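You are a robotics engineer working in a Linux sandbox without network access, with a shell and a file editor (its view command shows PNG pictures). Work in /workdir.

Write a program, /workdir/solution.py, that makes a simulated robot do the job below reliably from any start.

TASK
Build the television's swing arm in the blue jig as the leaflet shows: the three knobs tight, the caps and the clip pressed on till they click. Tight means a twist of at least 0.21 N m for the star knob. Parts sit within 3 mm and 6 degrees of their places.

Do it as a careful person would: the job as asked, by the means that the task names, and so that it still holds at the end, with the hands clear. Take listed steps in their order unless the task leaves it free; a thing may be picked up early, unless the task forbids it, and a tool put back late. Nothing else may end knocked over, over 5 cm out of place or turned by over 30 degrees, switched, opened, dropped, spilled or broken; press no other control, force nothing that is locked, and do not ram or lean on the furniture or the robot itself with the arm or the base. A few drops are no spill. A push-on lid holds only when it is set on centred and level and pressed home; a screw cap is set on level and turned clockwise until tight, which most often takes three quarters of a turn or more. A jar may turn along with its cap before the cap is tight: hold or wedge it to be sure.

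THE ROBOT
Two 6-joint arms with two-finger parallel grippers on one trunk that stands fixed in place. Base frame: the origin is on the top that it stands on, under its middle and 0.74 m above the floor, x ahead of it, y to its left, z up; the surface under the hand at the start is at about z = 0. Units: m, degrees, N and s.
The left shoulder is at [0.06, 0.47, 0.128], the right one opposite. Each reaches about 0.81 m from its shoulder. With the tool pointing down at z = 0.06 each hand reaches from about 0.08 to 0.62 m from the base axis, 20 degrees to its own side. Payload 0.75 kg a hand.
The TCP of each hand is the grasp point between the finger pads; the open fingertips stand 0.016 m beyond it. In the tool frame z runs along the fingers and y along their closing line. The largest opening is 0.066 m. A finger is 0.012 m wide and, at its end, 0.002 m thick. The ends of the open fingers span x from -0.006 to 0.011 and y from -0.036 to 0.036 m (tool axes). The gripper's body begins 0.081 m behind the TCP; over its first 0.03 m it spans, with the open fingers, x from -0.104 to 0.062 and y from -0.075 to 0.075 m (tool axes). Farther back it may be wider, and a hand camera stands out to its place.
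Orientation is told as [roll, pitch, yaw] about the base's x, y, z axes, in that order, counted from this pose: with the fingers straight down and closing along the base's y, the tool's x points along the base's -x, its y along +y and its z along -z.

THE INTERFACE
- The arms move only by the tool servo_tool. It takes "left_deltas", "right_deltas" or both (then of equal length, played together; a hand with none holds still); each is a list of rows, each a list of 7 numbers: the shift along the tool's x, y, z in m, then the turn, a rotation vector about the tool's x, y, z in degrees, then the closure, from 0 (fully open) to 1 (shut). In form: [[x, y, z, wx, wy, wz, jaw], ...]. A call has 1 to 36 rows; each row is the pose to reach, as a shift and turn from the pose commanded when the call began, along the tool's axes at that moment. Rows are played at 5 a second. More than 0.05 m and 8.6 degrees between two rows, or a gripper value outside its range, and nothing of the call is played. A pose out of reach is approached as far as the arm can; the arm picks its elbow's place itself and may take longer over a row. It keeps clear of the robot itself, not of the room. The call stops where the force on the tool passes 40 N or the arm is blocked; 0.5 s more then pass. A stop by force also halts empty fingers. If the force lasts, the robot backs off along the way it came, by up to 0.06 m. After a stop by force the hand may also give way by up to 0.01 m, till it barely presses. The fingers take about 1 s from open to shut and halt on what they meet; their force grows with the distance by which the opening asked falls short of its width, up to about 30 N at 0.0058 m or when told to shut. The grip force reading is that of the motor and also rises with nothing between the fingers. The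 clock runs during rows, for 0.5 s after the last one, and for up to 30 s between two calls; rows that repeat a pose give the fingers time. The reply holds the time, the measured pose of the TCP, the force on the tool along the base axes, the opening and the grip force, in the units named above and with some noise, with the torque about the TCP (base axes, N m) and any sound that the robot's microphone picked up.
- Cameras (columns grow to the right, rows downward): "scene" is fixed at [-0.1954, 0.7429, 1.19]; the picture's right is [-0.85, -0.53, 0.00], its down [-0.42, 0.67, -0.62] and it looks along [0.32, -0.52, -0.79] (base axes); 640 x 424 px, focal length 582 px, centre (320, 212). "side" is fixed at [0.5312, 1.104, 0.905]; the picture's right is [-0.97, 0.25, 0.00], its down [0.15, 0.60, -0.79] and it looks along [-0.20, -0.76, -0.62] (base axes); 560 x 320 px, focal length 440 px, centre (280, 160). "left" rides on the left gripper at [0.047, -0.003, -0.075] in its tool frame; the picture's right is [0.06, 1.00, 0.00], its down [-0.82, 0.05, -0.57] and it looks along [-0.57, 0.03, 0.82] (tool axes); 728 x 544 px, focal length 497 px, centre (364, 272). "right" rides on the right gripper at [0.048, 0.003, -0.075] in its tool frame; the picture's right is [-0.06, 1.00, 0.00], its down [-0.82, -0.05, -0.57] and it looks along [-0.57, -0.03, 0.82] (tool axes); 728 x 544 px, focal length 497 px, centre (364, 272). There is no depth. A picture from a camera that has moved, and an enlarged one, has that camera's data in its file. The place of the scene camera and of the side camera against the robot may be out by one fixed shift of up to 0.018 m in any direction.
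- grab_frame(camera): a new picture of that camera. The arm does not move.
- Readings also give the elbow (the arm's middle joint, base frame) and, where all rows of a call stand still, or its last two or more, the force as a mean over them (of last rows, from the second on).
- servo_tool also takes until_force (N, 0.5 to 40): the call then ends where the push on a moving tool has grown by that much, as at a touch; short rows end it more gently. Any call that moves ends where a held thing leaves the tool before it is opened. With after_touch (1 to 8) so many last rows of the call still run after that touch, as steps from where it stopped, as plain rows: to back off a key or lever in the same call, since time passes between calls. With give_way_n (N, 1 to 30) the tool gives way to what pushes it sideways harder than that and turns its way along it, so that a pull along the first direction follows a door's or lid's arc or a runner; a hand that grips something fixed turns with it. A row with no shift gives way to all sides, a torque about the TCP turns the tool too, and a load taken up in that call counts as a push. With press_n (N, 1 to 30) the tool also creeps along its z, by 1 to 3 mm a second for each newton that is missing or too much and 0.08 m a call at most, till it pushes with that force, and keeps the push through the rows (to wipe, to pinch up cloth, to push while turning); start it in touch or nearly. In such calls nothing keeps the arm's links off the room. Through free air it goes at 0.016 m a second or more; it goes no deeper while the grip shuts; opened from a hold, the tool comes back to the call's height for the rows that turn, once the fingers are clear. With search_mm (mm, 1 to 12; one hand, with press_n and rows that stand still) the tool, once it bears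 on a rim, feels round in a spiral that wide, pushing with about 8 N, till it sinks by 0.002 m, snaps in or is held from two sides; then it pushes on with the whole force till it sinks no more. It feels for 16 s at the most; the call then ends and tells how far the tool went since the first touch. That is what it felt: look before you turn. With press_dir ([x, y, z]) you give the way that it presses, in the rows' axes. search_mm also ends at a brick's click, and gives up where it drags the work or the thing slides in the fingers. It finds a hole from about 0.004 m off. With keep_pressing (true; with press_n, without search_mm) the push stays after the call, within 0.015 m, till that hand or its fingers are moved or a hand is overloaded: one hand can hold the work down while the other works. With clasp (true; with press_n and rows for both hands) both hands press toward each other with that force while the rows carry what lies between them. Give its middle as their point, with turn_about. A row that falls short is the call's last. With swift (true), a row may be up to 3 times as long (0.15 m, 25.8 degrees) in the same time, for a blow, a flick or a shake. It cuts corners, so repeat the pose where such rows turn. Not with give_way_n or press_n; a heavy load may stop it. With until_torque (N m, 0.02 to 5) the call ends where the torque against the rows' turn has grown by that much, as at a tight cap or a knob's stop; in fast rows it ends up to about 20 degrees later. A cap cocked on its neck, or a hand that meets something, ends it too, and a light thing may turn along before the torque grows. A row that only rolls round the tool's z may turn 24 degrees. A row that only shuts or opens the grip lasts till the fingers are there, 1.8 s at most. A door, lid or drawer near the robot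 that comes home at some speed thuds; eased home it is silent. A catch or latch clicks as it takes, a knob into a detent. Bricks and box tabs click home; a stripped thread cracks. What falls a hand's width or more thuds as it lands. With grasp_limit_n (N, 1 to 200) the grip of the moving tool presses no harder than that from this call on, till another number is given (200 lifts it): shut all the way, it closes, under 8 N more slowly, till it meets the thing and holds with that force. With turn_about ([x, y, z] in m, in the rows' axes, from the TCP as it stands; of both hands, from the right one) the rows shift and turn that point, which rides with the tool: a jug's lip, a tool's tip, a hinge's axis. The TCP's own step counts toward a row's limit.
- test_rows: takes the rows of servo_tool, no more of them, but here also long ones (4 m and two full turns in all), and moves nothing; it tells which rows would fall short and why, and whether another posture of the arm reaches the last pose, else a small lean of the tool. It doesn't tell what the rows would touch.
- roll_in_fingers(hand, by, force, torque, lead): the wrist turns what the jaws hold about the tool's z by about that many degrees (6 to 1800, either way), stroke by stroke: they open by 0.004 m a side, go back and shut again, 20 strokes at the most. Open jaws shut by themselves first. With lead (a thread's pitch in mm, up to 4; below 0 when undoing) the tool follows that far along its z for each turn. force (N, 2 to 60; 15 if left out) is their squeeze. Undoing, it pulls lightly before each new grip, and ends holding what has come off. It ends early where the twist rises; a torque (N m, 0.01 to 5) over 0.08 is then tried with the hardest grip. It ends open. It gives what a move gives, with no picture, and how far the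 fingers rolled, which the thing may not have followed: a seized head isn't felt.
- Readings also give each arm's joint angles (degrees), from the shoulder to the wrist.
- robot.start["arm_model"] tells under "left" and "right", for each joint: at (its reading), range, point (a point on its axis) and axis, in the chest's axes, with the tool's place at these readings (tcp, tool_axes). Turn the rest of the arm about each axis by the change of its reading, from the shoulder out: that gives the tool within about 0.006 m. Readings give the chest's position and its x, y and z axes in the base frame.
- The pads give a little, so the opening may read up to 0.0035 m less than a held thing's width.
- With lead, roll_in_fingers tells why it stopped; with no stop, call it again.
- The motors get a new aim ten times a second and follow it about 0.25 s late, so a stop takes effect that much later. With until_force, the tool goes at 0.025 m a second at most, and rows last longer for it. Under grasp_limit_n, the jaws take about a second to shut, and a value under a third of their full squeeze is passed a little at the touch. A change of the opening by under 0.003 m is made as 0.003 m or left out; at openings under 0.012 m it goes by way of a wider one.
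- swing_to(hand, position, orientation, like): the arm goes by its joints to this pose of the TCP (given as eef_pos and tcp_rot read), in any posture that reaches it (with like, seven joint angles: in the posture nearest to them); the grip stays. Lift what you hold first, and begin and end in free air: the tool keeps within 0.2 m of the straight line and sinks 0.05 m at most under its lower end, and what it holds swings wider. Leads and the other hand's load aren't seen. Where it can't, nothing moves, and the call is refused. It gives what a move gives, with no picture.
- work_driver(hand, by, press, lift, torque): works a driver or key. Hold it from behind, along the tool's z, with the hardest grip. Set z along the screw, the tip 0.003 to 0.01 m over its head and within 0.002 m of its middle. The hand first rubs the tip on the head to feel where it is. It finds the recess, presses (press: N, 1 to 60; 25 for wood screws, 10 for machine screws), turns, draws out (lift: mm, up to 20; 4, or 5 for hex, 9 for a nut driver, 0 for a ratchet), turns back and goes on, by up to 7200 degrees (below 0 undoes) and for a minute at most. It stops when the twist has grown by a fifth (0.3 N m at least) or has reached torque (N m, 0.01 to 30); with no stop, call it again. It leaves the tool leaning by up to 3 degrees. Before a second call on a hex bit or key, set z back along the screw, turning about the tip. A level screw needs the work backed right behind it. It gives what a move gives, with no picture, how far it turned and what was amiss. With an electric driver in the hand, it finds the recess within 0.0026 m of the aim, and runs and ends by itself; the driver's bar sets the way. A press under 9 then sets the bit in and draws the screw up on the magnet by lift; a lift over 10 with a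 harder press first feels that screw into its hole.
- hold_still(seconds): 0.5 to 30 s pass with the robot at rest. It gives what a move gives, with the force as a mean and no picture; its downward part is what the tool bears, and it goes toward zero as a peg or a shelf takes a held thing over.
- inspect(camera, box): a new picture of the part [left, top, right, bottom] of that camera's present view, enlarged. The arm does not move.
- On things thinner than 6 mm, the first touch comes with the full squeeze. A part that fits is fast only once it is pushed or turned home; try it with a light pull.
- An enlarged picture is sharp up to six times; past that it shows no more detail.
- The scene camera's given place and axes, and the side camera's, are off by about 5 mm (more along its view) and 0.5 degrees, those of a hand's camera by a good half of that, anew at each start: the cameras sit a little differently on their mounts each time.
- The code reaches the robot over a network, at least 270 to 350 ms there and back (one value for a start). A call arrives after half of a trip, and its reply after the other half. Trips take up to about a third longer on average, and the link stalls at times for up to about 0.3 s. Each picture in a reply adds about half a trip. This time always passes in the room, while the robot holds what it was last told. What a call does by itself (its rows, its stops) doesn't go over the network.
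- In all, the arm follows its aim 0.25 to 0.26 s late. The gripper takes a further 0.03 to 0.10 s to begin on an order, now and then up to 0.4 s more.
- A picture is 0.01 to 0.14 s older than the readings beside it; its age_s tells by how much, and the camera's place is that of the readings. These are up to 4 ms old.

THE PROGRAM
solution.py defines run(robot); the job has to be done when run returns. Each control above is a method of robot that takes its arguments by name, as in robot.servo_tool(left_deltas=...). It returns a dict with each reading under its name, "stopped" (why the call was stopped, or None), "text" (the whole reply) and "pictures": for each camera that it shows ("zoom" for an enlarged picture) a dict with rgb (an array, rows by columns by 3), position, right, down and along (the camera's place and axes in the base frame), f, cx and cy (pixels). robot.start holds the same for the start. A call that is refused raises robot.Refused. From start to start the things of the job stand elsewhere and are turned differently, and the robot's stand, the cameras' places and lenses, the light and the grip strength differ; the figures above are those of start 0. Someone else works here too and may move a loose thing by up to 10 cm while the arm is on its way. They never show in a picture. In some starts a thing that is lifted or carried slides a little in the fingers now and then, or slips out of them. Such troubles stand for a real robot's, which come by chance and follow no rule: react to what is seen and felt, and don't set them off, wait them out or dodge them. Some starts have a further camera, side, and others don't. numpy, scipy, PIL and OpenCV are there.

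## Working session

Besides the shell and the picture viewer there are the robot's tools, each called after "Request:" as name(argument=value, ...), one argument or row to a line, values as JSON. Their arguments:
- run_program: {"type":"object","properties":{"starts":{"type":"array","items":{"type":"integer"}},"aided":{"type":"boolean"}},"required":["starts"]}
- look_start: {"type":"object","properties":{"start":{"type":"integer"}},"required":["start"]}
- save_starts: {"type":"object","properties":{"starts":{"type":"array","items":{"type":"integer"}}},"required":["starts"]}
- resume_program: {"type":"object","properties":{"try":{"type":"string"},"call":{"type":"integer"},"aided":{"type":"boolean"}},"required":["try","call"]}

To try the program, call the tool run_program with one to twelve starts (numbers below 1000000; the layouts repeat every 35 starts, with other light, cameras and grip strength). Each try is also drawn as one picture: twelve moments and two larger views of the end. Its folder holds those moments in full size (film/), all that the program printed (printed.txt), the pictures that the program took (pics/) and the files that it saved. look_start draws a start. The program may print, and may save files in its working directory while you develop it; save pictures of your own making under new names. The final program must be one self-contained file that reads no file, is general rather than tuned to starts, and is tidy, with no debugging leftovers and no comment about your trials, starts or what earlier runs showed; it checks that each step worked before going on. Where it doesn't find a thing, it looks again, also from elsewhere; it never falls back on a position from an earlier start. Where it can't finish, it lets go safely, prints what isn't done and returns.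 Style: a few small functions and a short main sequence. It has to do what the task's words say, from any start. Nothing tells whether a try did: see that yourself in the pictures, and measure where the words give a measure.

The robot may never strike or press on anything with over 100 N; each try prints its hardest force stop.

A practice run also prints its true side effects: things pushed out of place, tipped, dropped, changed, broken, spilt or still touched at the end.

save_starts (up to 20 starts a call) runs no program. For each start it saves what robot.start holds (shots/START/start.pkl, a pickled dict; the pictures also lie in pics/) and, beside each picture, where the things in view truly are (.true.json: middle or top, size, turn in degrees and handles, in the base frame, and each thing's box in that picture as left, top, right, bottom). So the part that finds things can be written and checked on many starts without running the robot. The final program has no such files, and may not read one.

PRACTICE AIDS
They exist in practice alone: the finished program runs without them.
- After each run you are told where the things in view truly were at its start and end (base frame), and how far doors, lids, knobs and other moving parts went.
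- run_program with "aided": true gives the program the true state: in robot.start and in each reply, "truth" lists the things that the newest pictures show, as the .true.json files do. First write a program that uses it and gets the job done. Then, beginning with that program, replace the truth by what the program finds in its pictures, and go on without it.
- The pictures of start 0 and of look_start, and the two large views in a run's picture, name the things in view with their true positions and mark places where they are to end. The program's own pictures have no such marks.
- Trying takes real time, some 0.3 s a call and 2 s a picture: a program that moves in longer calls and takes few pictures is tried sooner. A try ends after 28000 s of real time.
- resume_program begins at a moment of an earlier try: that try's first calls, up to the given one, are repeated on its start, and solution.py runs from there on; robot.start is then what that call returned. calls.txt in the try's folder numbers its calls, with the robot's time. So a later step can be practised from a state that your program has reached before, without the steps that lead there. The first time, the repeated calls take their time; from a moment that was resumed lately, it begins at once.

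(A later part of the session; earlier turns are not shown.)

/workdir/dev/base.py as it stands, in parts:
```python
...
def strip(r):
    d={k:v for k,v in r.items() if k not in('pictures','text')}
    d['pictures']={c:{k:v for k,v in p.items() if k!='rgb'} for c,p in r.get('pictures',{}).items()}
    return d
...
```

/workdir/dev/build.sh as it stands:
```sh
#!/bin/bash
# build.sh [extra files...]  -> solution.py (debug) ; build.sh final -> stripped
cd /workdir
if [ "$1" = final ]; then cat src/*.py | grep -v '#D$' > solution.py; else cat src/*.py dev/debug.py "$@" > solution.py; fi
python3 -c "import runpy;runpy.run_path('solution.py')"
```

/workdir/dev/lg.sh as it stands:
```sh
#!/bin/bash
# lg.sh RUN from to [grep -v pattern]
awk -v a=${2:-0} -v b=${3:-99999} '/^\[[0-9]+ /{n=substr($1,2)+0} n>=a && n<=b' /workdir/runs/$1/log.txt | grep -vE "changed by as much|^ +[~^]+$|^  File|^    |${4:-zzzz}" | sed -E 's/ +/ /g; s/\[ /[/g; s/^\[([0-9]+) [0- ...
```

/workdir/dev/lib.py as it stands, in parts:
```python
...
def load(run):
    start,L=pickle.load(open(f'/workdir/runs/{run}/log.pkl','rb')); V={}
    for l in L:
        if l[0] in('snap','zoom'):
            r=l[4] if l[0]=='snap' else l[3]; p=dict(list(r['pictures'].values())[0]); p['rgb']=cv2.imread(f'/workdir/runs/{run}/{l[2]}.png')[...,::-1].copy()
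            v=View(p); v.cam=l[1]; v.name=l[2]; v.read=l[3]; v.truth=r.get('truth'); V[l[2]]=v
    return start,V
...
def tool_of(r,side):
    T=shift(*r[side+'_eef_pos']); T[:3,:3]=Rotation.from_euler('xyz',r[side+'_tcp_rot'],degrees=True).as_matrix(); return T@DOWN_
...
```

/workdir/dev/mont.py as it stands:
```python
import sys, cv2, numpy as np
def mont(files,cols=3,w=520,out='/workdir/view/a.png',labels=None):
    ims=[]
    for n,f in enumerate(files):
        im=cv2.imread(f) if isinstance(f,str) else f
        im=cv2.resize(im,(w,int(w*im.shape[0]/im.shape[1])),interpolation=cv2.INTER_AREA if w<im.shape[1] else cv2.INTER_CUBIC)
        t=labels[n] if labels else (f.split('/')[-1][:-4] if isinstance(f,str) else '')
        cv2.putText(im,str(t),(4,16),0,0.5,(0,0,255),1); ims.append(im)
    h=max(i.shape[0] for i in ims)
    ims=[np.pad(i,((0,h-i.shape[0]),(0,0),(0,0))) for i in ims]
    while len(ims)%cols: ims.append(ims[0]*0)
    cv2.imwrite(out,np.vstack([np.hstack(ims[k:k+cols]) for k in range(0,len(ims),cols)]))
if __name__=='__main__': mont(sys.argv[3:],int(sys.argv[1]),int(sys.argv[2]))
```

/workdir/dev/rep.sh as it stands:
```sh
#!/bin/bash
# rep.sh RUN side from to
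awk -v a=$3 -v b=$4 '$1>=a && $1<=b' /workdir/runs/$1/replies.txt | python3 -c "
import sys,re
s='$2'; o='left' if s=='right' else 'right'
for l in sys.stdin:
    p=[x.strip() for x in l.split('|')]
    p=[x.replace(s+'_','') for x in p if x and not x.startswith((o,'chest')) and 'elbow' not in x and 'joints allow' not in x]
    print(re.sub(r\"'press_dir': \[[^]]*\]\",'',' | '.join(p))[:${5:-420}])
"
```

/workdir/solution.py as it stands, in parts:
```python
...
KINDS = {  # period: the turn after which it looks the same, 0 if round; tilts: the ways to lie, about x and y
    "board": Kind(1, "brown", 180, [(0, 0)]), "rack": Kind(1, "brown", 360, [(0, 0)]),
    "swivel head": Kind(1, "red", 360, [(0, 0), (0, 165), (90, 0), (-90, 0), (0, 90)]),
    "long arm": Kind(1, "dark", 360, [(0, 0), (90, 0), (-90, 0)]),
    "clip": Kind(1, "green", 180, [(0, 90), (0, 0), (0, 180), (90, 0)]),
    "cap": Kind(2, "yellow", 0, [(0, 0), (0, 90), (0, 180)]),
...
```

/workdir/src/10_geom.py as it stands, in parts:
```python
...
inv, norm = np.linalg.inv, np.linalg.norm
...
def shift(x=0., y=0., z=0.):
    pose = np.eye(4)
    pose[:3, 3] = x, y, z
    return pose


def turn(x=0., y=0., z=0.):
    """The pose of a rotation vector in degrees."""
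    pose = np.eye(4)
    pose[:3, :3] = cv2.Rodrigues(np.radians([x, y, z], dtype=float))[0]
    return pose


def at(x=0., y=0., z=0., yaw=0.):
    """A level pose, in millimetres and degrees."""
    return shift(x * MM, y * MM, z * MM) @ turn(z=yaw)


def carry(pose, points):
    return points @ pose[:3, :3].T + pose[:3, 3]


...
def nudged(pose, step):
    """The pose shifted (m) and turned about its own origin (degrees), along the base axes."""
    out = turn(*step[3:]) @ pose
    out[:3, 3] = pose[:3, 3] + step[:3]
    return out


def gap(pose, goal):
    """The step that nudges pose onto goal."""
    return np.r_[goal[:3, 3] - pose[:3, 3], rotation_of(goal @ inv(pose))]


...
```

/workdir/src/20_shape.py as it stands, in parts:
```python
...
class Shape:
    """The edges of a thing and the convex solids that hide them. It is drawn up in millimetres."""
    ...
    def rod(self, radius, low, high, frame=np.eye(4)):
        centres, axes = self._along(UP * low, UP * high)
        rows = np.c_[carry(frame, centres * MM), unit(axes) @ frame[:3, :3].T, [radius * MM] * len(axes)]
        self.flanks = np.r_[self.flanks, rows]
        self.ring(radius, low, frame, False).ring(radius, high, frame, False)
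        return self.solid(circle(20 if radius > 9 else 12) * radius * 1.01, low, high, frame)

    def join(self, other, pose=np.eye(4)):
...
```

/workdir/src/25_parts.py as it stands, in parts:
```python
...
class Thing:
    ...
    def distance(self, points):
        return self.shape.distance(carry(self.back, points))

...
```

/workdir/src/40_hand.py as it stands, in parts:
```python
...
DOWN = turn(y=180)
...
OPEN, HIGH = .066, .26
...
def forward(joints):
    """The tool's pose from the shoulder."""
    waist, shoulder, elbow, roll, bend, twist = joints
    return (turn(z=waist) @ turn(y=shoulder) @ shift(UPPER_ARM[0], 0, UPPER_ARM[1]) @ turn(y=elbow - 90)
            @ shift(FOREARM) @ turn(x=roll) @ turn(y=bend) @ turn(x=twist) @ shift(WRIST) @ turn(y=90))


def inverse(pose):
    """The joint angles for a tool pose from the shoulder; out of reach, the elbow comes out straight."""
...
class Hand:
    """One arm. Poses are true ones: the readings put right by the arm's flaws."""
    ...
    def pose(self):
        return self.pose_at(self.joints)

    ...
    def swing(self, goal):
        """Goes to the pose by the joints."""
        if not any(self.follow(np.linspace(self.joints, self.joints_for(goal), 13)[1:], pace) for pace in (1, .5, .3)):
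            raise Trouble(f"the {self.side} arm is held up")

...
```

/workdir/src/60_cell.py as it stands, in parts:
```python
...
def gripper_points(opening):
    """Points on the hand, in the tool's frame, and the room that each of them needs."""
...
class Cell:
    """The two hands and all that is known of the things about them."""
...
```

```bash
cd /workdir && dev/lg.sh 025_start10 358 433 'stage|\[\]|again|eased|\[\(' | cut -c1-170 | head -24; dev/rep.sh 025_start10 left 359 362 330;  dev/lg.sh 025_start16 560 633 'stage|\[\]|again|eased' | grep -E 'step|take|knob' | cut -c1-170; python3 dev/mont.py 3 600 runs/025_start10/dbg/372*.jpg runs/025_start10/dbg/432*.jpg runs/025_start16/dbg/571*.jpg runs/025_start16/dbg/632*.jpg runs/025_start29/dbg/209*.jpg runs/025_start2/dbg/445*.jpg
```

```text
358 a_sits 0.7881 [-1.3 0.8 -0.6 0. -0.2 0. ]
358 TRUE flanged bush [0.304, 0.07, 0.079] 133.0 tilt 0 [0.067, 0.09] ERR [-1.2 0.9 1.2]
358 SAVED 7 built
358 step short arm left -1.71 [0.191 0.445 -0.002] 10.0071 [0.122 -0.028 0. ] 10.0 [-71.507 31.953 84.916 -9.567 64.082 -99.361]
361 STOPPED  the arm was blocked (arm near the robot's body)
361 TROUBLE the left arm is held up
361 step short arm left -1.71 [0.191 0.445 -0.002] 10.0071 [0.122 -0.028 0. ] 10.0 [-71.507 31.953 84.916 -9.567 64.082 -99.361]
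363 a_take 0.6523 [-1.1 1.9 -3. 0.1 0.6 -0.4]
370 dipped [4.4 5.3 30. 0.6 -2.2 0.6]
371 width 0.0 [4.1 5.1 31.5 0.7 -2.1 0.4]
372 TROUBLE the short arm has got lost
423 washers [0.89 0. 0.01 0.82 0. 0.77]
423 washers [0.51 0. 0.5 0.01 0. 0.59]
423 step short arm left -1.74 [0.192 0.444 -0.002] 10.0084 [0.122 0.028 0. ] 10.0 [-73.087 39.766 70.773 -5.347 79.373 -44.104]
425 a_take 0.6566 [-1.3 2.2 -3.6 0.1 0.7 -0.4]
430 dipped [3.4 3.1 31.8 0.5 -1.3 0.5]
431 width 0.0 [3.4 3.2 33.5 0.1 -1.5 0. ]
432 TROUBLE the short arm has got lost
359 servo_tool {'right_deltas': 21} clock: 932.5 | eef_pos: [0.2969, 0.4491, 0.2654] | tcp_rot: [1.2, 1.5, 3.5] | ft_force: [2.5, 0.1, 2.4] | moment: [0.01, 0.11, 0.0] | width: 0.0375 | grasp_force: 0.0 | joint angles: [5.8, -21.4, 0.0, 104.5, -0.9, 98.6, 9.1] | stops so far: 1, the hardest at 40 N
360 servo_tool {'right_deltas': 4} clock: 934.1 | eef_pos: [0.2969, 0.4491, 0.2654] | tcp_rot: [1.2, 1.5, 3.5] | ft_force: [1.5, -0.5, 1.5] | moment: [-0.02, 0.05, 0.0] | width: 0.0375 | grasp_force: 0.0 | joint angles: [5.8, -21.4, 0.0, 104.5, -0.9, 98.6, 9.1] | stops so far: 1, the hardest at 40 N
361 servo_tool {'deltas': 17} clock: 938.3 | eef_pos: [0.213, 0.5071, 0.0794] | tcp_rot: [2.8, 10.9, 73.7] | ft_force: [0.6, 1.0, -10.5] | moment: [0.07, -0.34, 0.03] | width: 0.0655 | grasp_force: 0.1 | joint angles: [-22.2, -25.0, 0.0, 145.0, 7.2, 69.3, 48.0] | stops so far: 2, the hardest at 40 N | stopped in row 17 (left han
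362 servo_tool {'deltas': 11} clock: 943.1 | eef_pos: [0.2166, 0.5112, 0.073] | tcp_rot: [1.1, 9.4, 72.4] | ft_force: [1.4, -0.9, 7.5] | moment: [-0.08, 0.37, -0.08] | width: 0.0655 | grasp_force: 0.2 | joint angles: [-22.7, -25.0, 0.0, 146.1, 7.1, 66.0, 46.3] | left hand out of reach, approached as far as the arm can: row 11 (r
560 step knob right -1.48 [0.191 -0.411 -0. ] 9.9528 [0.17 -0.03 0. ] 10.0 [74.946 34.838 79.736 -0.06 77.059 12.245]
563 a_take 0.7977 [-2.3 -1. 1.1 0.5 -0.6 -0.6]
571 TROUBLE the knob has got lost
622 knob [([0.191, -0.411, 0.008], 0.86)]
622 step knob right -1.5 [0.191 -0.411 -0.001] 10.0966 [0.17 -0.03 0. ] 10.0 [74.946 34.838 79.736 -0.06 77.059 12.245]
624 a_take 0.7995 [-2.3 -1.1 1.6 0.4 -0.5 -0.5]
632 TROUBLE the knob has got lost[ WARN:0@0.006] global loadsave.cpp:275 findDecoder imread_('runs/025_start10/dbg/372*.jpg'): can't open/read file: check file path/integrity
Traceback (most recent call last):
  File "/workdir/dev/mont.py", line 13, in <module>
    if __name__=='__main__': mont(sys.argv[3:],int(sys.argv[1]),int(sys.argv[2]))
                             ~~~~^^^^^^^^^^^^^^^^^^^^^^^^^^^^^^^^^^^^^^^^^^^^^^^^
  File "/workdir/dev/mont.py", line 6, in mont
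    im=cv2.resize(im,(w,int(w*im.shape[0]/im.shape[1])),interpolation=cv2.INTER_AREA if w<im.shape[1] else cv2.INTER_CUBIC)
                              ^^^^^^^^
AttributeError: 'NoneType' object has no attribute 'shape'
```

View /workdir/view/a.png

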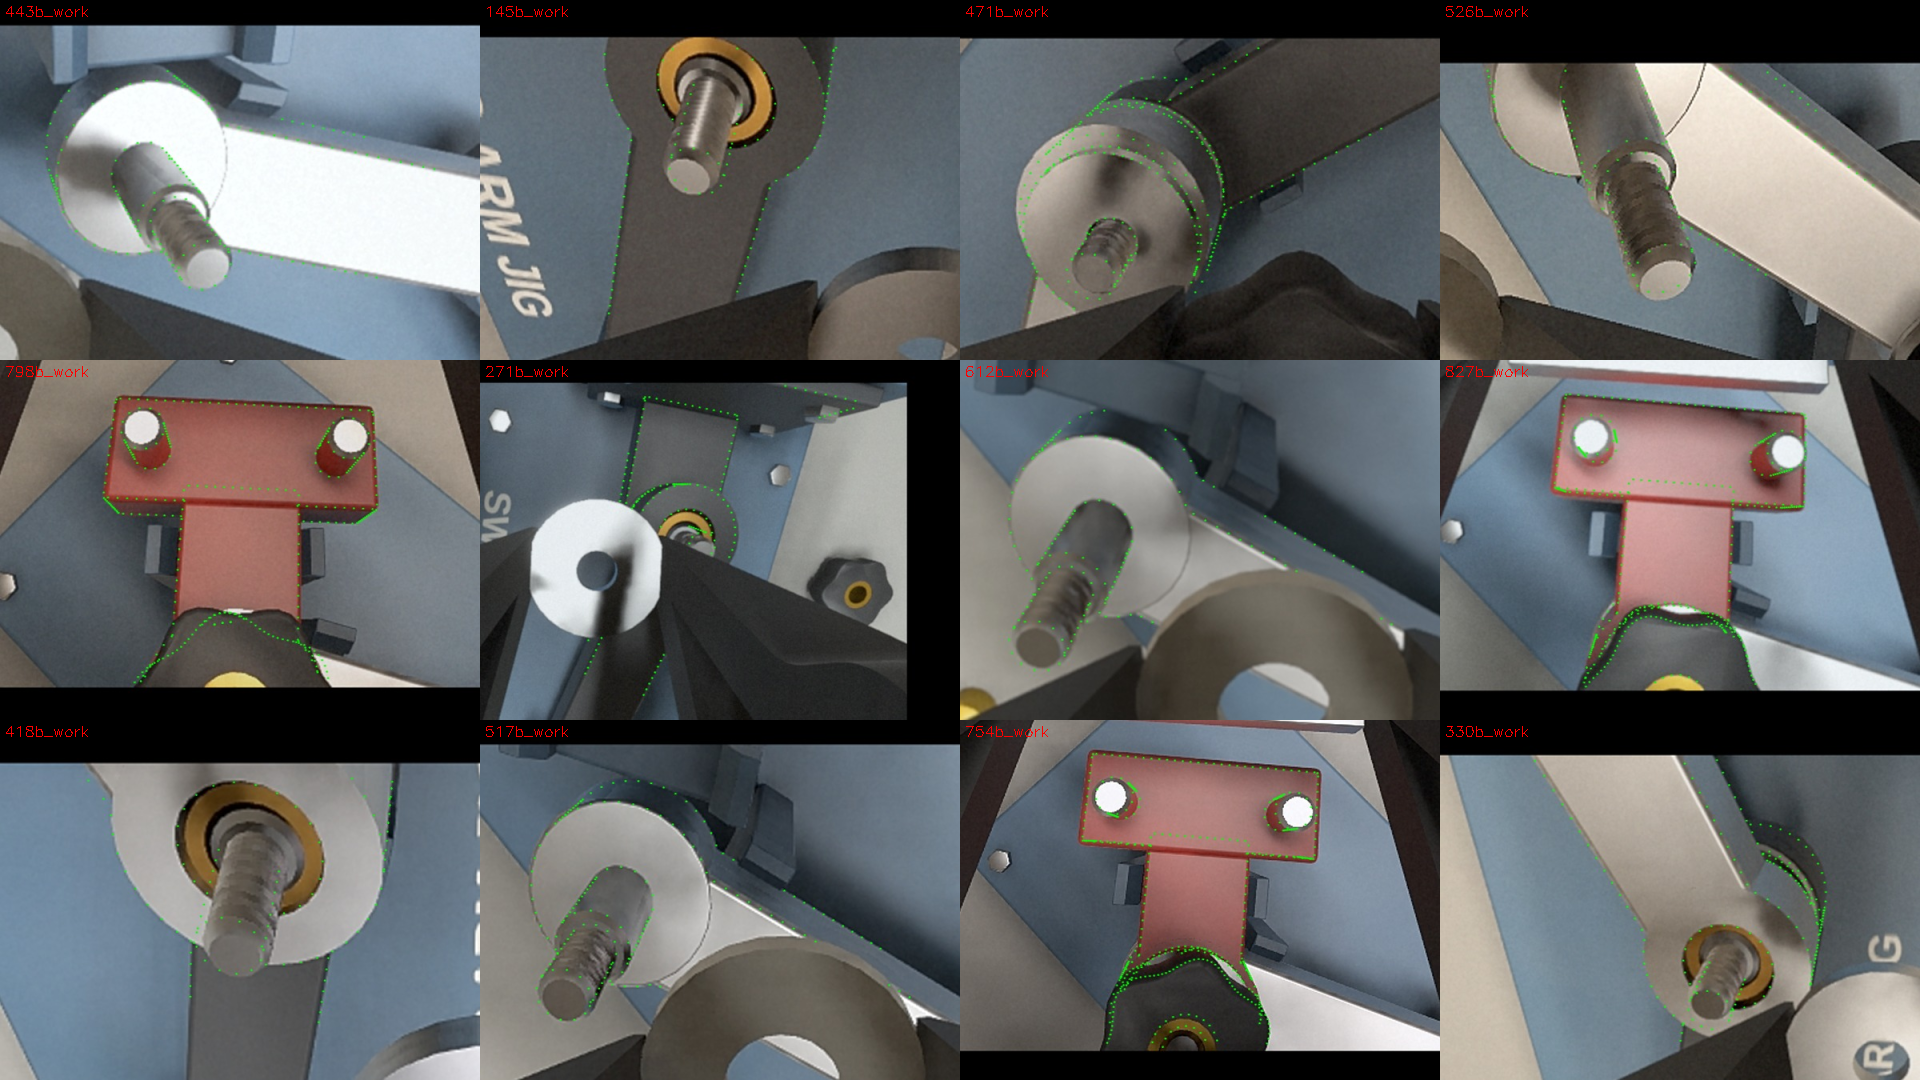

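```bash
cd /workdir && python3 - <<'E'
import re,glob
seen=set()
for f in sorted(glob.glob('runs/*/replies.txt')):
    for l in open(f):
        if 'out of reach' in l or 'blocked' in l:
            s='left' if "left_deltas" in l else 'right'
            g=lambda k:re.search(s+'_'+k+r': (\[[^]]*\])',l)[1]
            why=[p.strip() for p in l.split('|') if 'out of reach' in p or 'blocked' in p][0]
            key=(f,tuple(round(x/4) for x in eval(g('joint angles'))))
            if key not in seen: seen.add(key); print(f.split('/')[1],l.split()[0],s,g('eef_pos'),g('tcp_rot'),g('joint angles'),why[-95:])
E
```

```text
025_start10 361 left [0.213, 0.5071, 0.0794] [2.8, 10.9, 73.7] [-22.2, -25.0, 0.0, 145.0, 7.2, 69.3, 48.0] d): the arm was blocked (arm near the robot's body); the commanded pose is now the measured one
025_start10 362 left [0.2166, 0.5112, 0.073] [1.1, 9.4, 72.4] [-22.7, -25.0, 0.0, 146.1, 7.1, 66.0, 46.3] arm can: row 11 (row 11: the arm would meet the robot's body; short by 0.009 m and 0.0 degrees)
025_start10 365 left [0.2148, 0.5098, 0.0474] [1.3, 9.6, 72.7] [-22.6, -21.2, 0.0, 149.3, 7.6, 59.4, 45.7] e arm can: row 7 (row 7: the arm would meet the robot's body; short by 0.003 m and 0.0 degrees)
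025_start10 424 left [0.2123, 0.5087, 0.0868] [1.9, 10.3, 73.3] [-22.8, -26.8, 0.0, 144.6, 7.2, 70.5, 47.4] arm can: row 16 (row 16: the arm would meet the robot's body; short by 0.003 m and 0.0 degrees)
025_start10 426 left [0.2125, 0.5086, 0.0845] [1.9, 10.3, 73.4] [-22.8, -26.5, 0.0, 144.8, 7.2, 69.9, 47.4] e arm can: row 2 (row 2: the arm would meet the robot's body; short by 0.004 m and 0.0 degrees)
025_start10 427 left [0.2139, 0.5079, 0.0493] [2.1, 10.0, 72.7] [-21.9, -21.2, 0.0, 148.9, 7.4, 60.5, 46.5] arm can: row 10 (row 10: the arm would meet the robot's body; short by 0.005 m and 0.0 degrees)
025_start10 549 left [0.2128, 0.5072, 0.0531] [2.1, 10.7, 73.1] [-22.5, -21.8, 0.0, 148.5, 7.9, 61.9, 46.1] e arm can: row 8 (row 8: the arm would meet the robot's body; short by 0.007 m and 0.0 degrees)
025_start16 564 right [0.1993, -0.4127, 0.0452] [-2.1, 9.6, 52.5] [29.9, -22.1, 0.0, 150.5, -6.5, 59.9, -19.1] e arm can: row 6 (row 6: the arm would meet the robot's body; short by 0.003 m and 0.0 degrees)
025_start16 565 right [0.1992, -0.4132, 0.0437] [-2.1, 9.6, 52.4] [29.7, -21.9, 0.0, 150.7, -6.6, 59.5, -19.1] e arm can: row 3 (row 3: the arm would meet the robot's body; short by 0.006 m and 0.0 degrees)
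025_start16 568 right [0.1989, -0.4135, 0.0422] [-2.2, 10.2, 52.3] [30.1, -21.3, 0.0, 150.7, -6.9, 59.4, -18.5] e arm can: row 3 (row 3: the arm would meet the robot's body; short by 0.004 m and 1.0 degrees)
025_start16 625 right [0.1983, -0.4121, 0.0454] [-2.4, 10.7, 52.8] [31.0, -21.5, 0.0, 150.2, -7.1, 60.6, -18.0] e arm can: row 6 (row 6: the arm would meet the robot's body; short by 0.003 m and 0.0 degrees)
025_start16 807 right [0.198, -0.4132, 0.0465] [-1.5, 11.0, 52.5] [29.9, -21.3, 0.0, 149.8, -6.5, 61.3, -19.2] e arm can: row 6 (row 6: the arm would meet the robot's body; short by 0.005 m and 1.0 degrees)
025_start18 104 left [0.2151, 0.3888, 0.045] [0.6, 10.2, -92.9] [37.5, -19.1, 0.0, 148.2, -10.5, 56.6, -49.3] e arm can: row 6 (row 6: the arm would meet the robot's body; short by 0.004 m and 0.0 degrees)
```

```bash
cd /workdir && cat > dev/t2.py <<'E'
def run(robot):
    hand=Hand(robot,'right'); out=[]
    for bearing in (0,50):
      for twist in range(-150,151,30):
        hand.swing(shift(*hand.shoulder[:2],.22)@turn(z=bearing)@shift(.3)@turn(z=twist)@DOWN)
        for lean in (-30,-15,0,15,30):
            for z in ((.012,.06,.12) if bearing==0 else (.012,)):
                back=inv(shift(*hand.shoulder)@forward(hand.aim))
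                goals=[shift(*hand.shoulder[:2],z)@turn(z=bearing)@shift(r)@turn(z=twist)@DOWN@turn(y=lean) for r in np.linspace(.3,.09,36)]
                rows=[[*gap(np.eye(4),back@g).tolist(),0.] for g in goals]
                t=robot.test_rows(right_deltas=rows)['text']; out.append((bearing,twist,lean,z,goals,t))
    pickle.dump((hand.shoulder,out),open('guard.pkl','wb'))
    print(out[7][-1]); print(out[80][-1])
E
dev/build.sh dev/t2.py; dev/lg.sh 025_start2 650 696 'stage|\[\]|again|eased|\[\(' | cut -c1-150 | tail -22;  dev/lg.sh 025_start2 796 830 'stage|\[\]|again|eased|\[\(' | cut -c1-150
```

```text
662 TRUE swivel head [0.171, -0.002, 0.062] -91.0 tilt 1 [0.042, 0.082] 
665 dipped [-0.3 -0.6 -0.1 -0. -0.2 -0.1]
665 laid [-0.2 -0.7 -1.1 -0. -0.2 -0.1]
667 step swivel head right -0.0 final [0.17 0.021 0. ] 0.0 [0.354 -0.03 0.098] 0.0 [56.394 37.394 55.03 0.266 86.609 17.36 ]
672 a_take 0.7741 [0.3 -4.1 -0.8 0.3 0.5 0.4]
675 dipped [0.7 -0.8 -0. -0.1 0.1 -0. ]
676 width 0.0334 [0.2 -1.8 -1.5 -0.5 0.2 0.1]
679 a_held 0.5466 [-0.1 -0.1 -1.3 0.5 0.4 0.7]
679 TRUE swivel head [0.36, -0.067, 0.189] -140.0 tilt 1 [0.169, 0.209] 
679 b_work 0.5646 [-0.2 1.2 0.3 -0. -0.1 0.4]
685 dipped [-1.6 -0.8 0.5 -0.1 0.1 0.4]
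686 wiggled [-0.7 0.2 1. -0. -0.1 0.6]
687 pressed [351.377 -30.011 128.664] [5.1 6.8 4.4] [3.28, 4.9, 6.35]
687 down [-2.5 -1.8 13.6 0.3 0.2 0.5]
688 a_held 0.5274 [-0.7 -0.2 -0.1 0.4 -8.3 0.6]
688 TRUE swivel head [0.333, -0.045, 0.126] -140.0 tilt 16 [0.097, 0.156] 
688 DOWN swivel head [-1.9 -1. 13.5 5.3 -6.4 -0.2]
690 a_held 0.5313 [-1.9 0.2 -1.1 -0.7 -10.4 -0.6]
690 TRUE swivel head [0.359, -0.068, 0.181] -140.0 tilt 9 [0.155, 0.206] 
690 b_work 0.5071 [-1.1 2. -0.5 0.3 0.2 -0.5]
690 TROUBLE the right hand does not reach
694 TROUBLE the swivel head has got lost
800 a_take 0.7166 [-0.7 0.7 2.2 1.1 -0.2 -0.2]
803 dipped [-0.8 -0.4 -0.1 -0.1 -0.5 -0.1]
804 width 0.0557 [-0.9 -0.4 -0.2 -0.1 -0.5 -0.1]
807 a_held 0.6675 [-0.9 -0.1 -0.6 -0. -0.1 -0.1]
807 TRUE television plate [0.242, 0.39, 0.057] -23.0 tilt 90 [0.043, 0.071] 
810 dipped [-0.2 0.3 0.2 -0.1 -0.7 -0.1]
810 laid [-0.1 0.2 -0.8 -0.1 -0.7 -0.1]
812 step plate left -3.19 final [0.237 0.385 0.017] 40.0 [0.317 -0.06 0.12 ] 50.0 [-48.08 52.486 38.957 -49.512 91.158 -88.105]
814 a_take 0.6845 [0.2 -1.1 -1.6 0.2 0.1 -0.3]
816 STOPPED  the force on the tool passed its limit at 43 N (the readings are from after the stop)
817 STOPPED  the force on the tool passed its limit at 40 N (the readings are from after the stop)
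819 STOPPED  the force on the tool passed its limit at 42 N (the readings are from after the stop)
821 dipped [3.6 1.5 1.8 -0.1 0.7 1.5]
822 width 0.0552 [2.9 1.5 0.9 -0.1 0.9 1.6]
827 a_held 0.578 [-5.4 0. 3. -0.5 -5.6 -1. ]
827 TRUE television plate [0.304, -0.077, 0.153] -140.0 tilt 6 [0.102, 0.203] 
827 b_work 0.5595 [-1.8 0.8 -0.9 -0.2 0.5 0.1]
829 STOPPED  the held thing left the tool
829 SOUND heard: thud
829 TROUBLE the plate has got lost
```

Request:
run_program(
  starts=[16],
  aided=true,
)

```text
start 16: the program ran to its end; ended at 123 s after 245 calls; force stops 0; side effects: none; picture: runs/026_start16/film.png
truly, at the start (base frame, m): nylon washer middle [0.272, -0.35, 0.02], turned 92.0 degrees; flanged bush middle [0.634, -0.376, 0.012], turned 40.0 degrees; long arm middle [0.128, 0.175, 0.035], turned 167.0 degrees; steel washer middle [0.336, -0.348, 0.02], turned 92.0 degrees; nylon washer middle [0.274, -0.414, 0.02], turned 92.0 degrees; flanged bush middle [0.498, -0.306, 0.012], turned -111.0 degrees; short arm middle [0.349, 0.38, 0.035], turned -48.0 degrees; steel washer middle [0.338, -0.412, 0.02], turned 92.0 degrees; nylon washer middle [0.276, -0.478, 0.02], turned 92.0 degrees; flanged bush middle [0.375, -0.256, 0.012], turned 7.0 degrees; swivel head middle [0.098, 0.296, 0.02], turned 54.0 degrees; steel washer middle [0.34, -0.476, 0.02], turned 92.0 degrees; television plate middle [0.499, 0.307, 0.017], turned 40.0 degrees; star knob middle [0.433, -0.4, 0.009], turned -13.0 degrees; star knob middle [0.19, -0.41, 0.009], turned 169.0 degrees; star knob middle [0.444, -0.129, 0.009], turned 108.0 degrees
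truly, at the end (base frame, m): nylon washer middle [0.272, -0.35, 0.02], turned 92.0 degrees; flanged bush middle [0.634, -0.376, 0.012], turned 40.0 degrees; long arm middle [0.128, 0.175, 0.035], turned 167.0 degrees; steel washer middle [0.336, -0.348, 0.02], turned 92.0 degrees; nylon washer middle [0.274, -0.414, 0.02], turned 92.0 degrees; flanged bush middle [0.498, -0.306, 0.012], turned -111.0 degrees; short arm middle [0.349, 0.38, 0.035], turned -48.0 degrees; steel washer middle [0.338, -0.412, 0.02], turned 92.0 degrees; nylon washer middle [0.276, -0.478, 0.02], turned 92.0 degrees; flanged bush middle [0.375, -0.256, 0.012], turned 7.0 degrees; swivel head middle [0.098, 0.296, 0.02], turned 54.0 degrees; steel washer middle [0.34, -0.476, 0.02], turned 92.0 degrees; television plate middle [0.499, 0.307, 0.017], turned 40.0 degrees; star knob middle [0.433, -0.4, 0.009], turned -13.0 degrees; star knob middle [0.19, -0.41, 0.009], turned 169.0 degrees; star knob middle [0.444, -0.129, 0.009], turned 108.0 degrees
right hand would fall short: row 27, 28, 29, 30, 31, 32, 33, 34, 35, 36 (row 27: the arm would meet the robot's body; short by 0.004 m and 0.0 degrees; no clear posture reaches the last pose from here)
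every row is in reach
```

```bash
cd /workdir/dev && cat > g1.py <<'E'
from lib import *
import re
sh,out=pickle.load(open('/workdir/runs/026_start16/guard.pkl','rb')); T={}
foot=Thing("arm's foot",shift(*sh[:2])); pts,needs=gripper_points(OPEN); data=[]
for b,tw,lean,z,goals,t in out:
    m=re.search(r'fall short: row ([\d, ]+) \(row (\d+): ([^;]*)',t); rs=np.linspace(300,90,36)
    mine=next((k for k,g in enumerate(goals) if (foot.distance(carry(g,pts))-needs).min()<-.0025 or inverse(shift(*-sh)@g)[2]>160),35)
    s='      -'
    if m:
        k=int(m[2])-1; s='%3d%s/%3d'%(rs[k],'b' if 'body' in m[3] else 'o' if 'own' in m[3] or 'itself' in m[3] else 'j',rs[mine])
        if 'body' in m[3] and k: data.append(shift(*-sh*(1,1,0))@nudged(goals[k],gap(goals[k],goals[k-1])/2))
    T.setdefault((b,z,lean),[]).append(s.rjust(8))
if __name__=='__main__':
  for k in sorted(T): print(str(k).ljust(17),' '.join(T[k]))
  print({re.search(r'\(row \d+: ([^;]*)',o[-1])[1] for o in out if 'short' in o[-1]})
E
python3 g1.py
```

```text
(0, 0.012, -30)   132b/132 156b/138 180b/150 198b/180 192b/228 198b/252 192b/228 198b/180 180b/150 156b/138 132b/132
(0, 0.012, -15)   144b/162 162b/144 180b/150 186b/174 174b/186 186b/192 180b/186 180b/174 180b/150 162b/144 144b/162
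(0, 0.012, 0)     156b/186 168b/162 180b/150 174b/156 156b/144 156b/138 156b/144 168b/156 168b/150 168b/162 156b/186
(0, 0.012, 15)    228b/210 186b/174 180b/150 162b/144 144b/126 114b/114 144b/126 162b/144 180b/150 186b/174 222b/210
(0, 0.012, 30)    246b/228 204b/174 180b/150 156b/144 132b/132 108b/114 132b/132 156b/144 174b/150 198b/174 240b/228
(0, 0.06, -30)    132b/ 90 150b/120 162b/150 168b/180 174b/198 156b/222 162b/198 174b/180 162b/150 150b/120 132b/ 90
(0, 0.06, -15)    138b/144 150b/144 156b/150 162b/174 150b/162 126b/168 150b/162 156b/174 162b/150 156b/144 138b/144
(0, 0.06, 0)      144b/186 156b/162 156b/150 156b/156 144b/144 120b/138 144b/144 156b/156 156b/150 156b/162 144b/186
(0, 0.06, 15)     150b/210 162b/174 162b/150 156b/138 138b/120 120b/114 138b/120 150b/138 156b/150 162b/174 156b/210
(0, 0.06, 30)     174b/216 174b/174 162b/150 150b/126 138b/102 120b/ 90 138b/102 150b/126 162b/150 168b/174 174b/216
(0, 0.12, -30)           -  90b/114 102b/132 114b/168 114b/168  96j/174 114b/168 102b/168  96b/132  96b/114        -
(0, 0.12, -15)           -  90b/126  96b/138  96b/150  90b/132        -        -  90b/150  96b/138  90b/126        -
(0, 0.12, 0)             -  90b/144  96b/138  90b/144        -        -        -  96b/144  90b/138        -        -
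(0, 0.12, 15)            -        -  96b/138  96b/126        -        -        -  90b/126  96b/138  96b/150  90b/132
(0, 0.12, 30)     114b/210 102b/174  96b/132  96b/120        -        -        -  96b/120 102b/132 114b/174 120b/210
(50, 0.012, -30)  120b/132 150b/138 174b/150 198b/174 192b/228 204b/252 192b/228 204b/174 180b/150 156b/138 132b/138
(50, 0.012, -15)  126b/162 162b/144 174b/150 192b/174 168b/186 192b/192 186b/186 186b/174 180b/150 168b/144 144b/162
(50, 0.012, 0)    150b/186 174b/162 168b/150 174b/156 156b/144 132b/138 144b/144 174b/156 168b/150 174b/162 156b/186
(50, 0.012, 15)   222b/204 186b/174 180b/150 168b/144 144b/126 120b/114 132b/132 162b/138 174b/150 192b/174 204b/204
(50, 0.012, 30)   240b/228 204b/174 180b/150 156b/144 132b/132 108b/114 120b/132 150b/144 174b/150 198b/180 228b/228
{"the arm would meet the robot's body", "the arm can't take that pose from this posture"}
```

```bash
cd /workdir/dev && cat > g2.py <<'E'
from g1 import *
for R,H,R2,H2 in [(100,135,85,170),(105,125,88,165),(108,120,90,165),(108,130,88,160)]:
    S=Shape(20).rod(108,0,14).rod(R,14,H).rod(R2,H,H2)
    d=np.array([(S.distance(carry(g,pts))-needs).min() for g in data])*1e3
    lo=np.array([g[2,3]<.02 for g in data])
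    print(R,H,R2,H2,np.percentile(d[lo],[0,10,50,80,90,95,100]).round(),np.percentile(d[~lo],[0,10,50,80,90,95,100]).round())
    for lean in (0,10,20,30):
        print('   ',lean,[next(r for r in range(100,300,2) if (S.distance(carry(at(r,0,12,tw)@DOWN@turn(y=lean),gripper_points(.046)[0]))-needs).min()>-.0025) for tw in range(0,181,30)])
E
python3 g2.py; cd ..; d=runs/025_start2/dbg; python3 dev/mont.py 3 600 $d/679b*.jpg $d/688a*.jpg $d/690a*.jpg $d/814a*.jpg $d/827a*.jpg $d/800a*.jpg; dev/rep.sh 025_start2 left 815 829 250 | grep -v grab; dev/rep.sh 025_start2 right 685 687 290
```

```text
100 135 85 170 [-37. -25. -10.  -2.   0.   2.   3.] [-52. -32. -23.  -7.  -4.   5.  13.]
    0 [168, 172, 186, 182, 190, 214, 214]
    10 [152, 158, 174, 182, 200, 232, 238]
    20 [138, 144, 162, 182, 206, 244, 254]
    30 [122, 132, 150, 180, 208, 252, 268]
105 125 88 165 [-37. -27. -14.  -6.  -3.  -3.  -2.] [-46. -26. -21. -10.  -5.   3.   8.]
    0 [172, 176, 190, 186, 194, 220, 218]
    10 [158, 162, 180, 186, 204, 236, 242]
    20 [142, 150, 168, 186, 210, 250, 260]
    30 [126, 136, 156, 184, 214, 258, 274]
108 120 90 165 [-40. -27. -17.  -9.  -6.  -6.  -5.] [-41. -25. -22.  -8.  -6.   1.   5.]
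    0 [176, 180, 194, 188, 196, 222, 220]
    10 [160, 166, 182, 188, 208, 240, 246]
    20 [146, 152, 170, 188, 214, 252, 262]
    30 [130, 138, 160, 188, 218, 262, 276]
108 130 88 160 [-40. -30. -17.  -9.  -6.  -6.  -5.] [-51. -28. -22. -13.  -7.   1.   5.]
    0 [176, 180, 194, 190, 198, 224, 222]
    10 [160, 166, 182, 190, 208, 240, 246]
    20 [146, 152, 170, 190, 214, 252, 262]
    30 [130, 138, 160, 188, 218, 262, 276]
815 servo_tool {'deltas': 7} clock: 2080.0 | eef_pos: [0.2432, 0.3905, 0.0448] | tcp_rot: [0.6, -39.2, -120.4] | ft_force: [10.1, 2.5, -3.4] | moment: [-0.08, 0.2, -0.2] | width: 0.0636 | grasp_force: 0.1 | joint angles: [-7.0, -1.1, 0.0, 141.0, 32.8
816 servo_tool {'deltas': 8} clock: 2082.4 | eef_pos: [0.246, 0.3903, 0.0417] | tcp_rot: [1.0, -38.5, -119.9] | ft_force: [0.6, 1.7, 1.0] | moment: [0.05, 0.1, -0.09] | width: 0.0636 | grasp_force: 0.1 | joint angles: [-6.9, -0.9, 0.0, 141.2, 33.2, 6
817 servo_tool {'deltas': 6} clock: 2084.9 | eef_pos: [0.2484, 0.3914, 0.0396] | tcp_rot: [1.3, -38.3, -119.2] | ft_force: [1.3, 3.1, 4.5] | moment: [0.31, 0.11, -0.08] | width: 0.0636 | grasp_force: 0.1 | joint angles: [-7.4, -0.5, 0.0, 141.2, 33.6,
818 servo_tool {'deltas': 6} clock: 2086.9 | eef_pos: [0.2491, 0.3918, 0.0384] | tcp_rot: [1.6, -38.2, -119.6] | ft_force: [-4.4, 7.8, 36.0] | moment: [0.28, 1.22, -0.44] | width: 0.0638 | grasp_force: 0.7 | joint angles: [-7.4, -0.3, 0.0, 141.2, 33.
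819 servo_tool {'deltas': 7} clock: 2088.2 | eef_pos: [0.2491, 0.3916, 0.0352] | tcp_rot: [1.1, -38.3, -119.5] | ft_force: [7.0, 0.1, -6.4] | moment: [0.16, -0.19, -0.01] | width: 0.0636 | grasp_force: 0.2 | joint angles: [-7.2, 0.6, 0.0, 141.1, 33.6
820 servo_tool {'deltas': 6} clock: 2090.7 | eef_pos: [0.2469, 0.391, 0.0324] | tcp_rot: [-0.2, -39.3, -118.5] | ft_force: [-0.7, -0.2, 4.7] | moment: [-0.04, 0.09, -0.05] | width: 0.0636 | grasp_force: 0.0 | joint angles: [-7.3, 1.7, 0.0, 141.1, 33.
821 servo_tool {'deltas': 5} clock: 2092.5 | eef_pos: [0.2446, 0.3914, 0.0278] | tcp_rot: [-1.9, -40.3, -117.3] | ft_force: [1.5, 0.2, 4.0] | moment: [0.07, -0.07, -0.03] | width: 0.0636 | grasp_force: 0.2 | joint angles: [-7.5, 3.3, 0.0, 141.1, 33.7
822 servo_tool {'deltas': 1} clock: 2094.3 | eef_pos: [0.244, 0.3914, 0.0269] | tcp_rot: [-2.1, -40.4, -117.1] | ft_force: [2.6, 1.5, 1.9] | mean force: [1.68, 0.05, 3.97] | moment: [0.06, -0.08, -0.04] | width: 0.0552 | grasp_force: 30.6 | joint ang
823 servo_tool {'deltas': 7} clock: 2096.5 | eef_pos: [0.2418, 0.3912, 0.0654] | tcp_rot: [-2.8, -40.7, -116.7] | ft_force: [0.1, -0.8, -10.5] | moment: [0.1, -0.26, 0.17] | width: 0.0552 | grasp_force: 30.6 | joint angles: [-7.5, -3.5, 0.0, 139.1, 3
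824 servo_tool {'deltas': 21} clock: 2101.7 | eef_pos: [0.369, 0.2676, 0.2478] | tcp_rot: [-39.4, -12.7, -50.8] | ft_force: [-12.0, 4.2, -5.8] | moment: [0.13, 0.06, -0.15] | width: 0.0552 | grasp_force: 30.4 | joint angles: [14.0, 7.5, 0.0, 86.2, 38
825 servo_tool {'deltas': 21} clock: 2106.7 | eef_pos: [0.3233, -0.036, 0.2116] | tcp_rot: [-4.7, 48.0, 33.9] | ft_force: [-16.3, 18.5, -6.6] | moment: [0.31, -0.04, -0.22] | width: 0.0552 | grasp_force: 30.8 | joint angles: [47.4, 48.0, 0.0, 30.4, 4
826 servo_tool {'deltas': 4} clock: 2108.3 | eef_pos: [0.3139, -0.0675, 0.1601] | tcp_rot: [4.3, 48.8, 44.6] | ft_force: [-8.3, 10.9, -0.8] | moment: [0.13, 0.16, -0.25] | width: 0.0552 | grasp_force: 30.8 | joint angles: [50.0, 55.3, 0.0, 26.8, 49.4
828 servo_tool {'deltas': 12} clock: 2112.9 | eef_pos: [0.3148, -0.0601, 0.1439] | tcp_rot: [4.8, 55.5, 43.3] | ft_force: [16.4, -29.6, -0.8] | moment: [0.14, 0.06, -0.1] | width: 0.0552 | grasp_force: 30.9 | joint angles: [48.1, 53.9, 0.0, 36.2, 55.
829 servo_tool {'deltas': 6} clock: 2114.8 | eef_pos: [0.3341, -0.0471, 0.1595] | tcp_rot: [1.5, 54.6, 42.3] | ft_force: [-18.1, 17.7, -2.4] | moment: [-0.02, -0.22, 0.24] | width: 0.006 | grasp_force: 0.1 | joint angles: [45.9, 51.7, 0.0, 36.7, 54.6
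685 servo_tool {'deltas': 1} clock: 1717.6 | eef_pos: [0.3506, -0.027, 0.1369] | tcp_rot: [1.1, -0.7, 40.5] | ft_force: [-12.0, -17.4, -5.6] | moment: [0.34, -0.15, 0.04] | width: 0.0334 | grasp_force: 31.3 | joint angles: [56.4, 36.5, 0.0, 53.0, 0.9, 89.5, 15.8] | stops so far: 1, the har
686 servo_tool {'deltas': 30} clock: 1724.4 | eef_pos: [0.3514, -0.026, 0.1365] | tcp_rot: [1.0, -0.9, 40.7] | ft_force: [2.4, 3.5, 11.5] | moment: [-0.41, 0.1, 0.01] | width: 0.0334 | grasp_force: 30.7 | joint angles: [56.5, 36.7, 0.0, 52.7, 0.8, 89.5, 15.7] | stops so far: 1, the hardest
687 servo_tool {'deltas': 10, 'press_n': 2, , 'search_mm': 3} clock: 1735.3 | eef_pos: [0.3498, -0.028, 0.1291] | tcp_rot: [1.4, -0.9, 40.6] | ft_force: [5.1, 6.8, 4.4] | mean force: [3.28, 4.9, 6.35] | moment: [-0.36, 0.12, 0.0] | width: 0.0334 | grasp_force: 31.1 | joint angles: [56.3, 3
```

View /workdir/view/a.png

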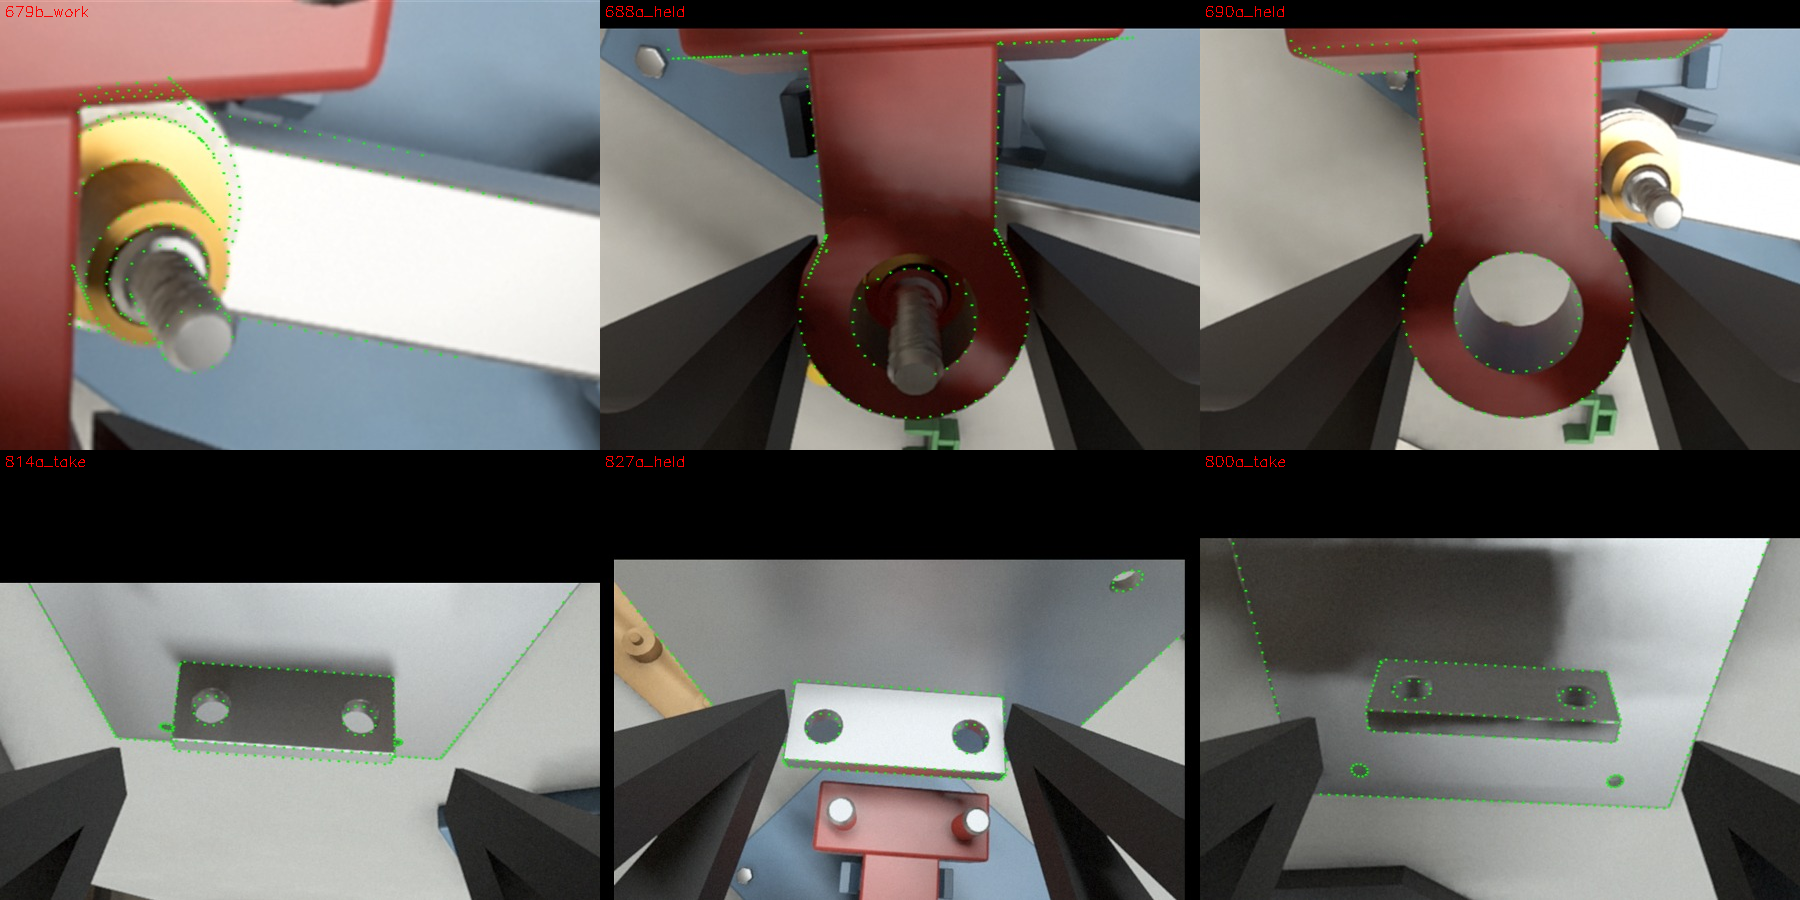

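```bash
cd /workdir/dev && cat >> lib.py <<'E'
def state(run,call):
    d=pickle.load(open(f'/workdir/runs/{run}/state/{call}.pkl','rb'))
    c=Cell.__new__(Cell); c.things=[Thing(*t) for t in d['things']]; c.built=[c.things[i] for i in d['built']]; c.hands=[]; c.furniture=[t for t in c.things if t.name not in KINDS and t.name!='jig']
    for h in d['hands']: c.hands.append(Hand.__new__(Hand)); c.hands[-1].__dict__={**h,'part':None}
    c.mishaps=[]
    return c
E
cat > g3.py <<'E'
from lib import *
c=state('025_start2',795); h=c.hands[0]
for pos,rot in (([0.2491, 0.3918, 0.0384],[1.6, -38.2, -119.6]),([0.2446, 0.3914, 0.0278],[-1.9, -40.3, -117.3])):
  h.joints=inverse(shift(*-h.shoulder)@tool_of(dict(left_eef_pos=pos,left_tcp_rot=rot),'left'))
  pts,needs=gripper_points(OPEN); P=carry(h.pose,pts)
  for t in c.things:
    d=t.distance(P)
    if d.min()<.03: print(t.name,t.middle,d.min(),pts[d.argmin()]*1e3,P[d.argmin()]-h.pose[:3,3])
  J=c.things[0]; print((carry(inv(h.pose)@J.pose,J.shape.points[8:24])*1e3).round()[1::2])
E
python3 g3.py
```

```text
plate [0.2407 0.3918 0.0091] 0.011063369811682877 [ 11.8 -33.    1.5] [-0.0246  0.0231 -0.0096]
[[-328.  -47.  248.]
 [-335.  -62.  253.]
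 [-346.  -74.  261.]
 [-358.  -81.  270.]
 [-372.  -83.  281.]
 [-385.  -80.  291.]
 [-397.  -72.  301.]
 [-406.  -59.  309.]]
plate [0.2407 0.3918 0.0091] 0.01036481261674986 [ 9.  34.6 15.5] [ 0.0286 -0.0193 -0.0181]
[[-322.  -44.  252.]
 [-329.  -60.  258.]
 [-338.  -71.  266.]
 [-350.  -79.  276.]
 [-363.  -81.  287.]
 [-376.  -78.  298.]
 [-388.  -69.  308.]
 [-397.  -57.  316.]]
```

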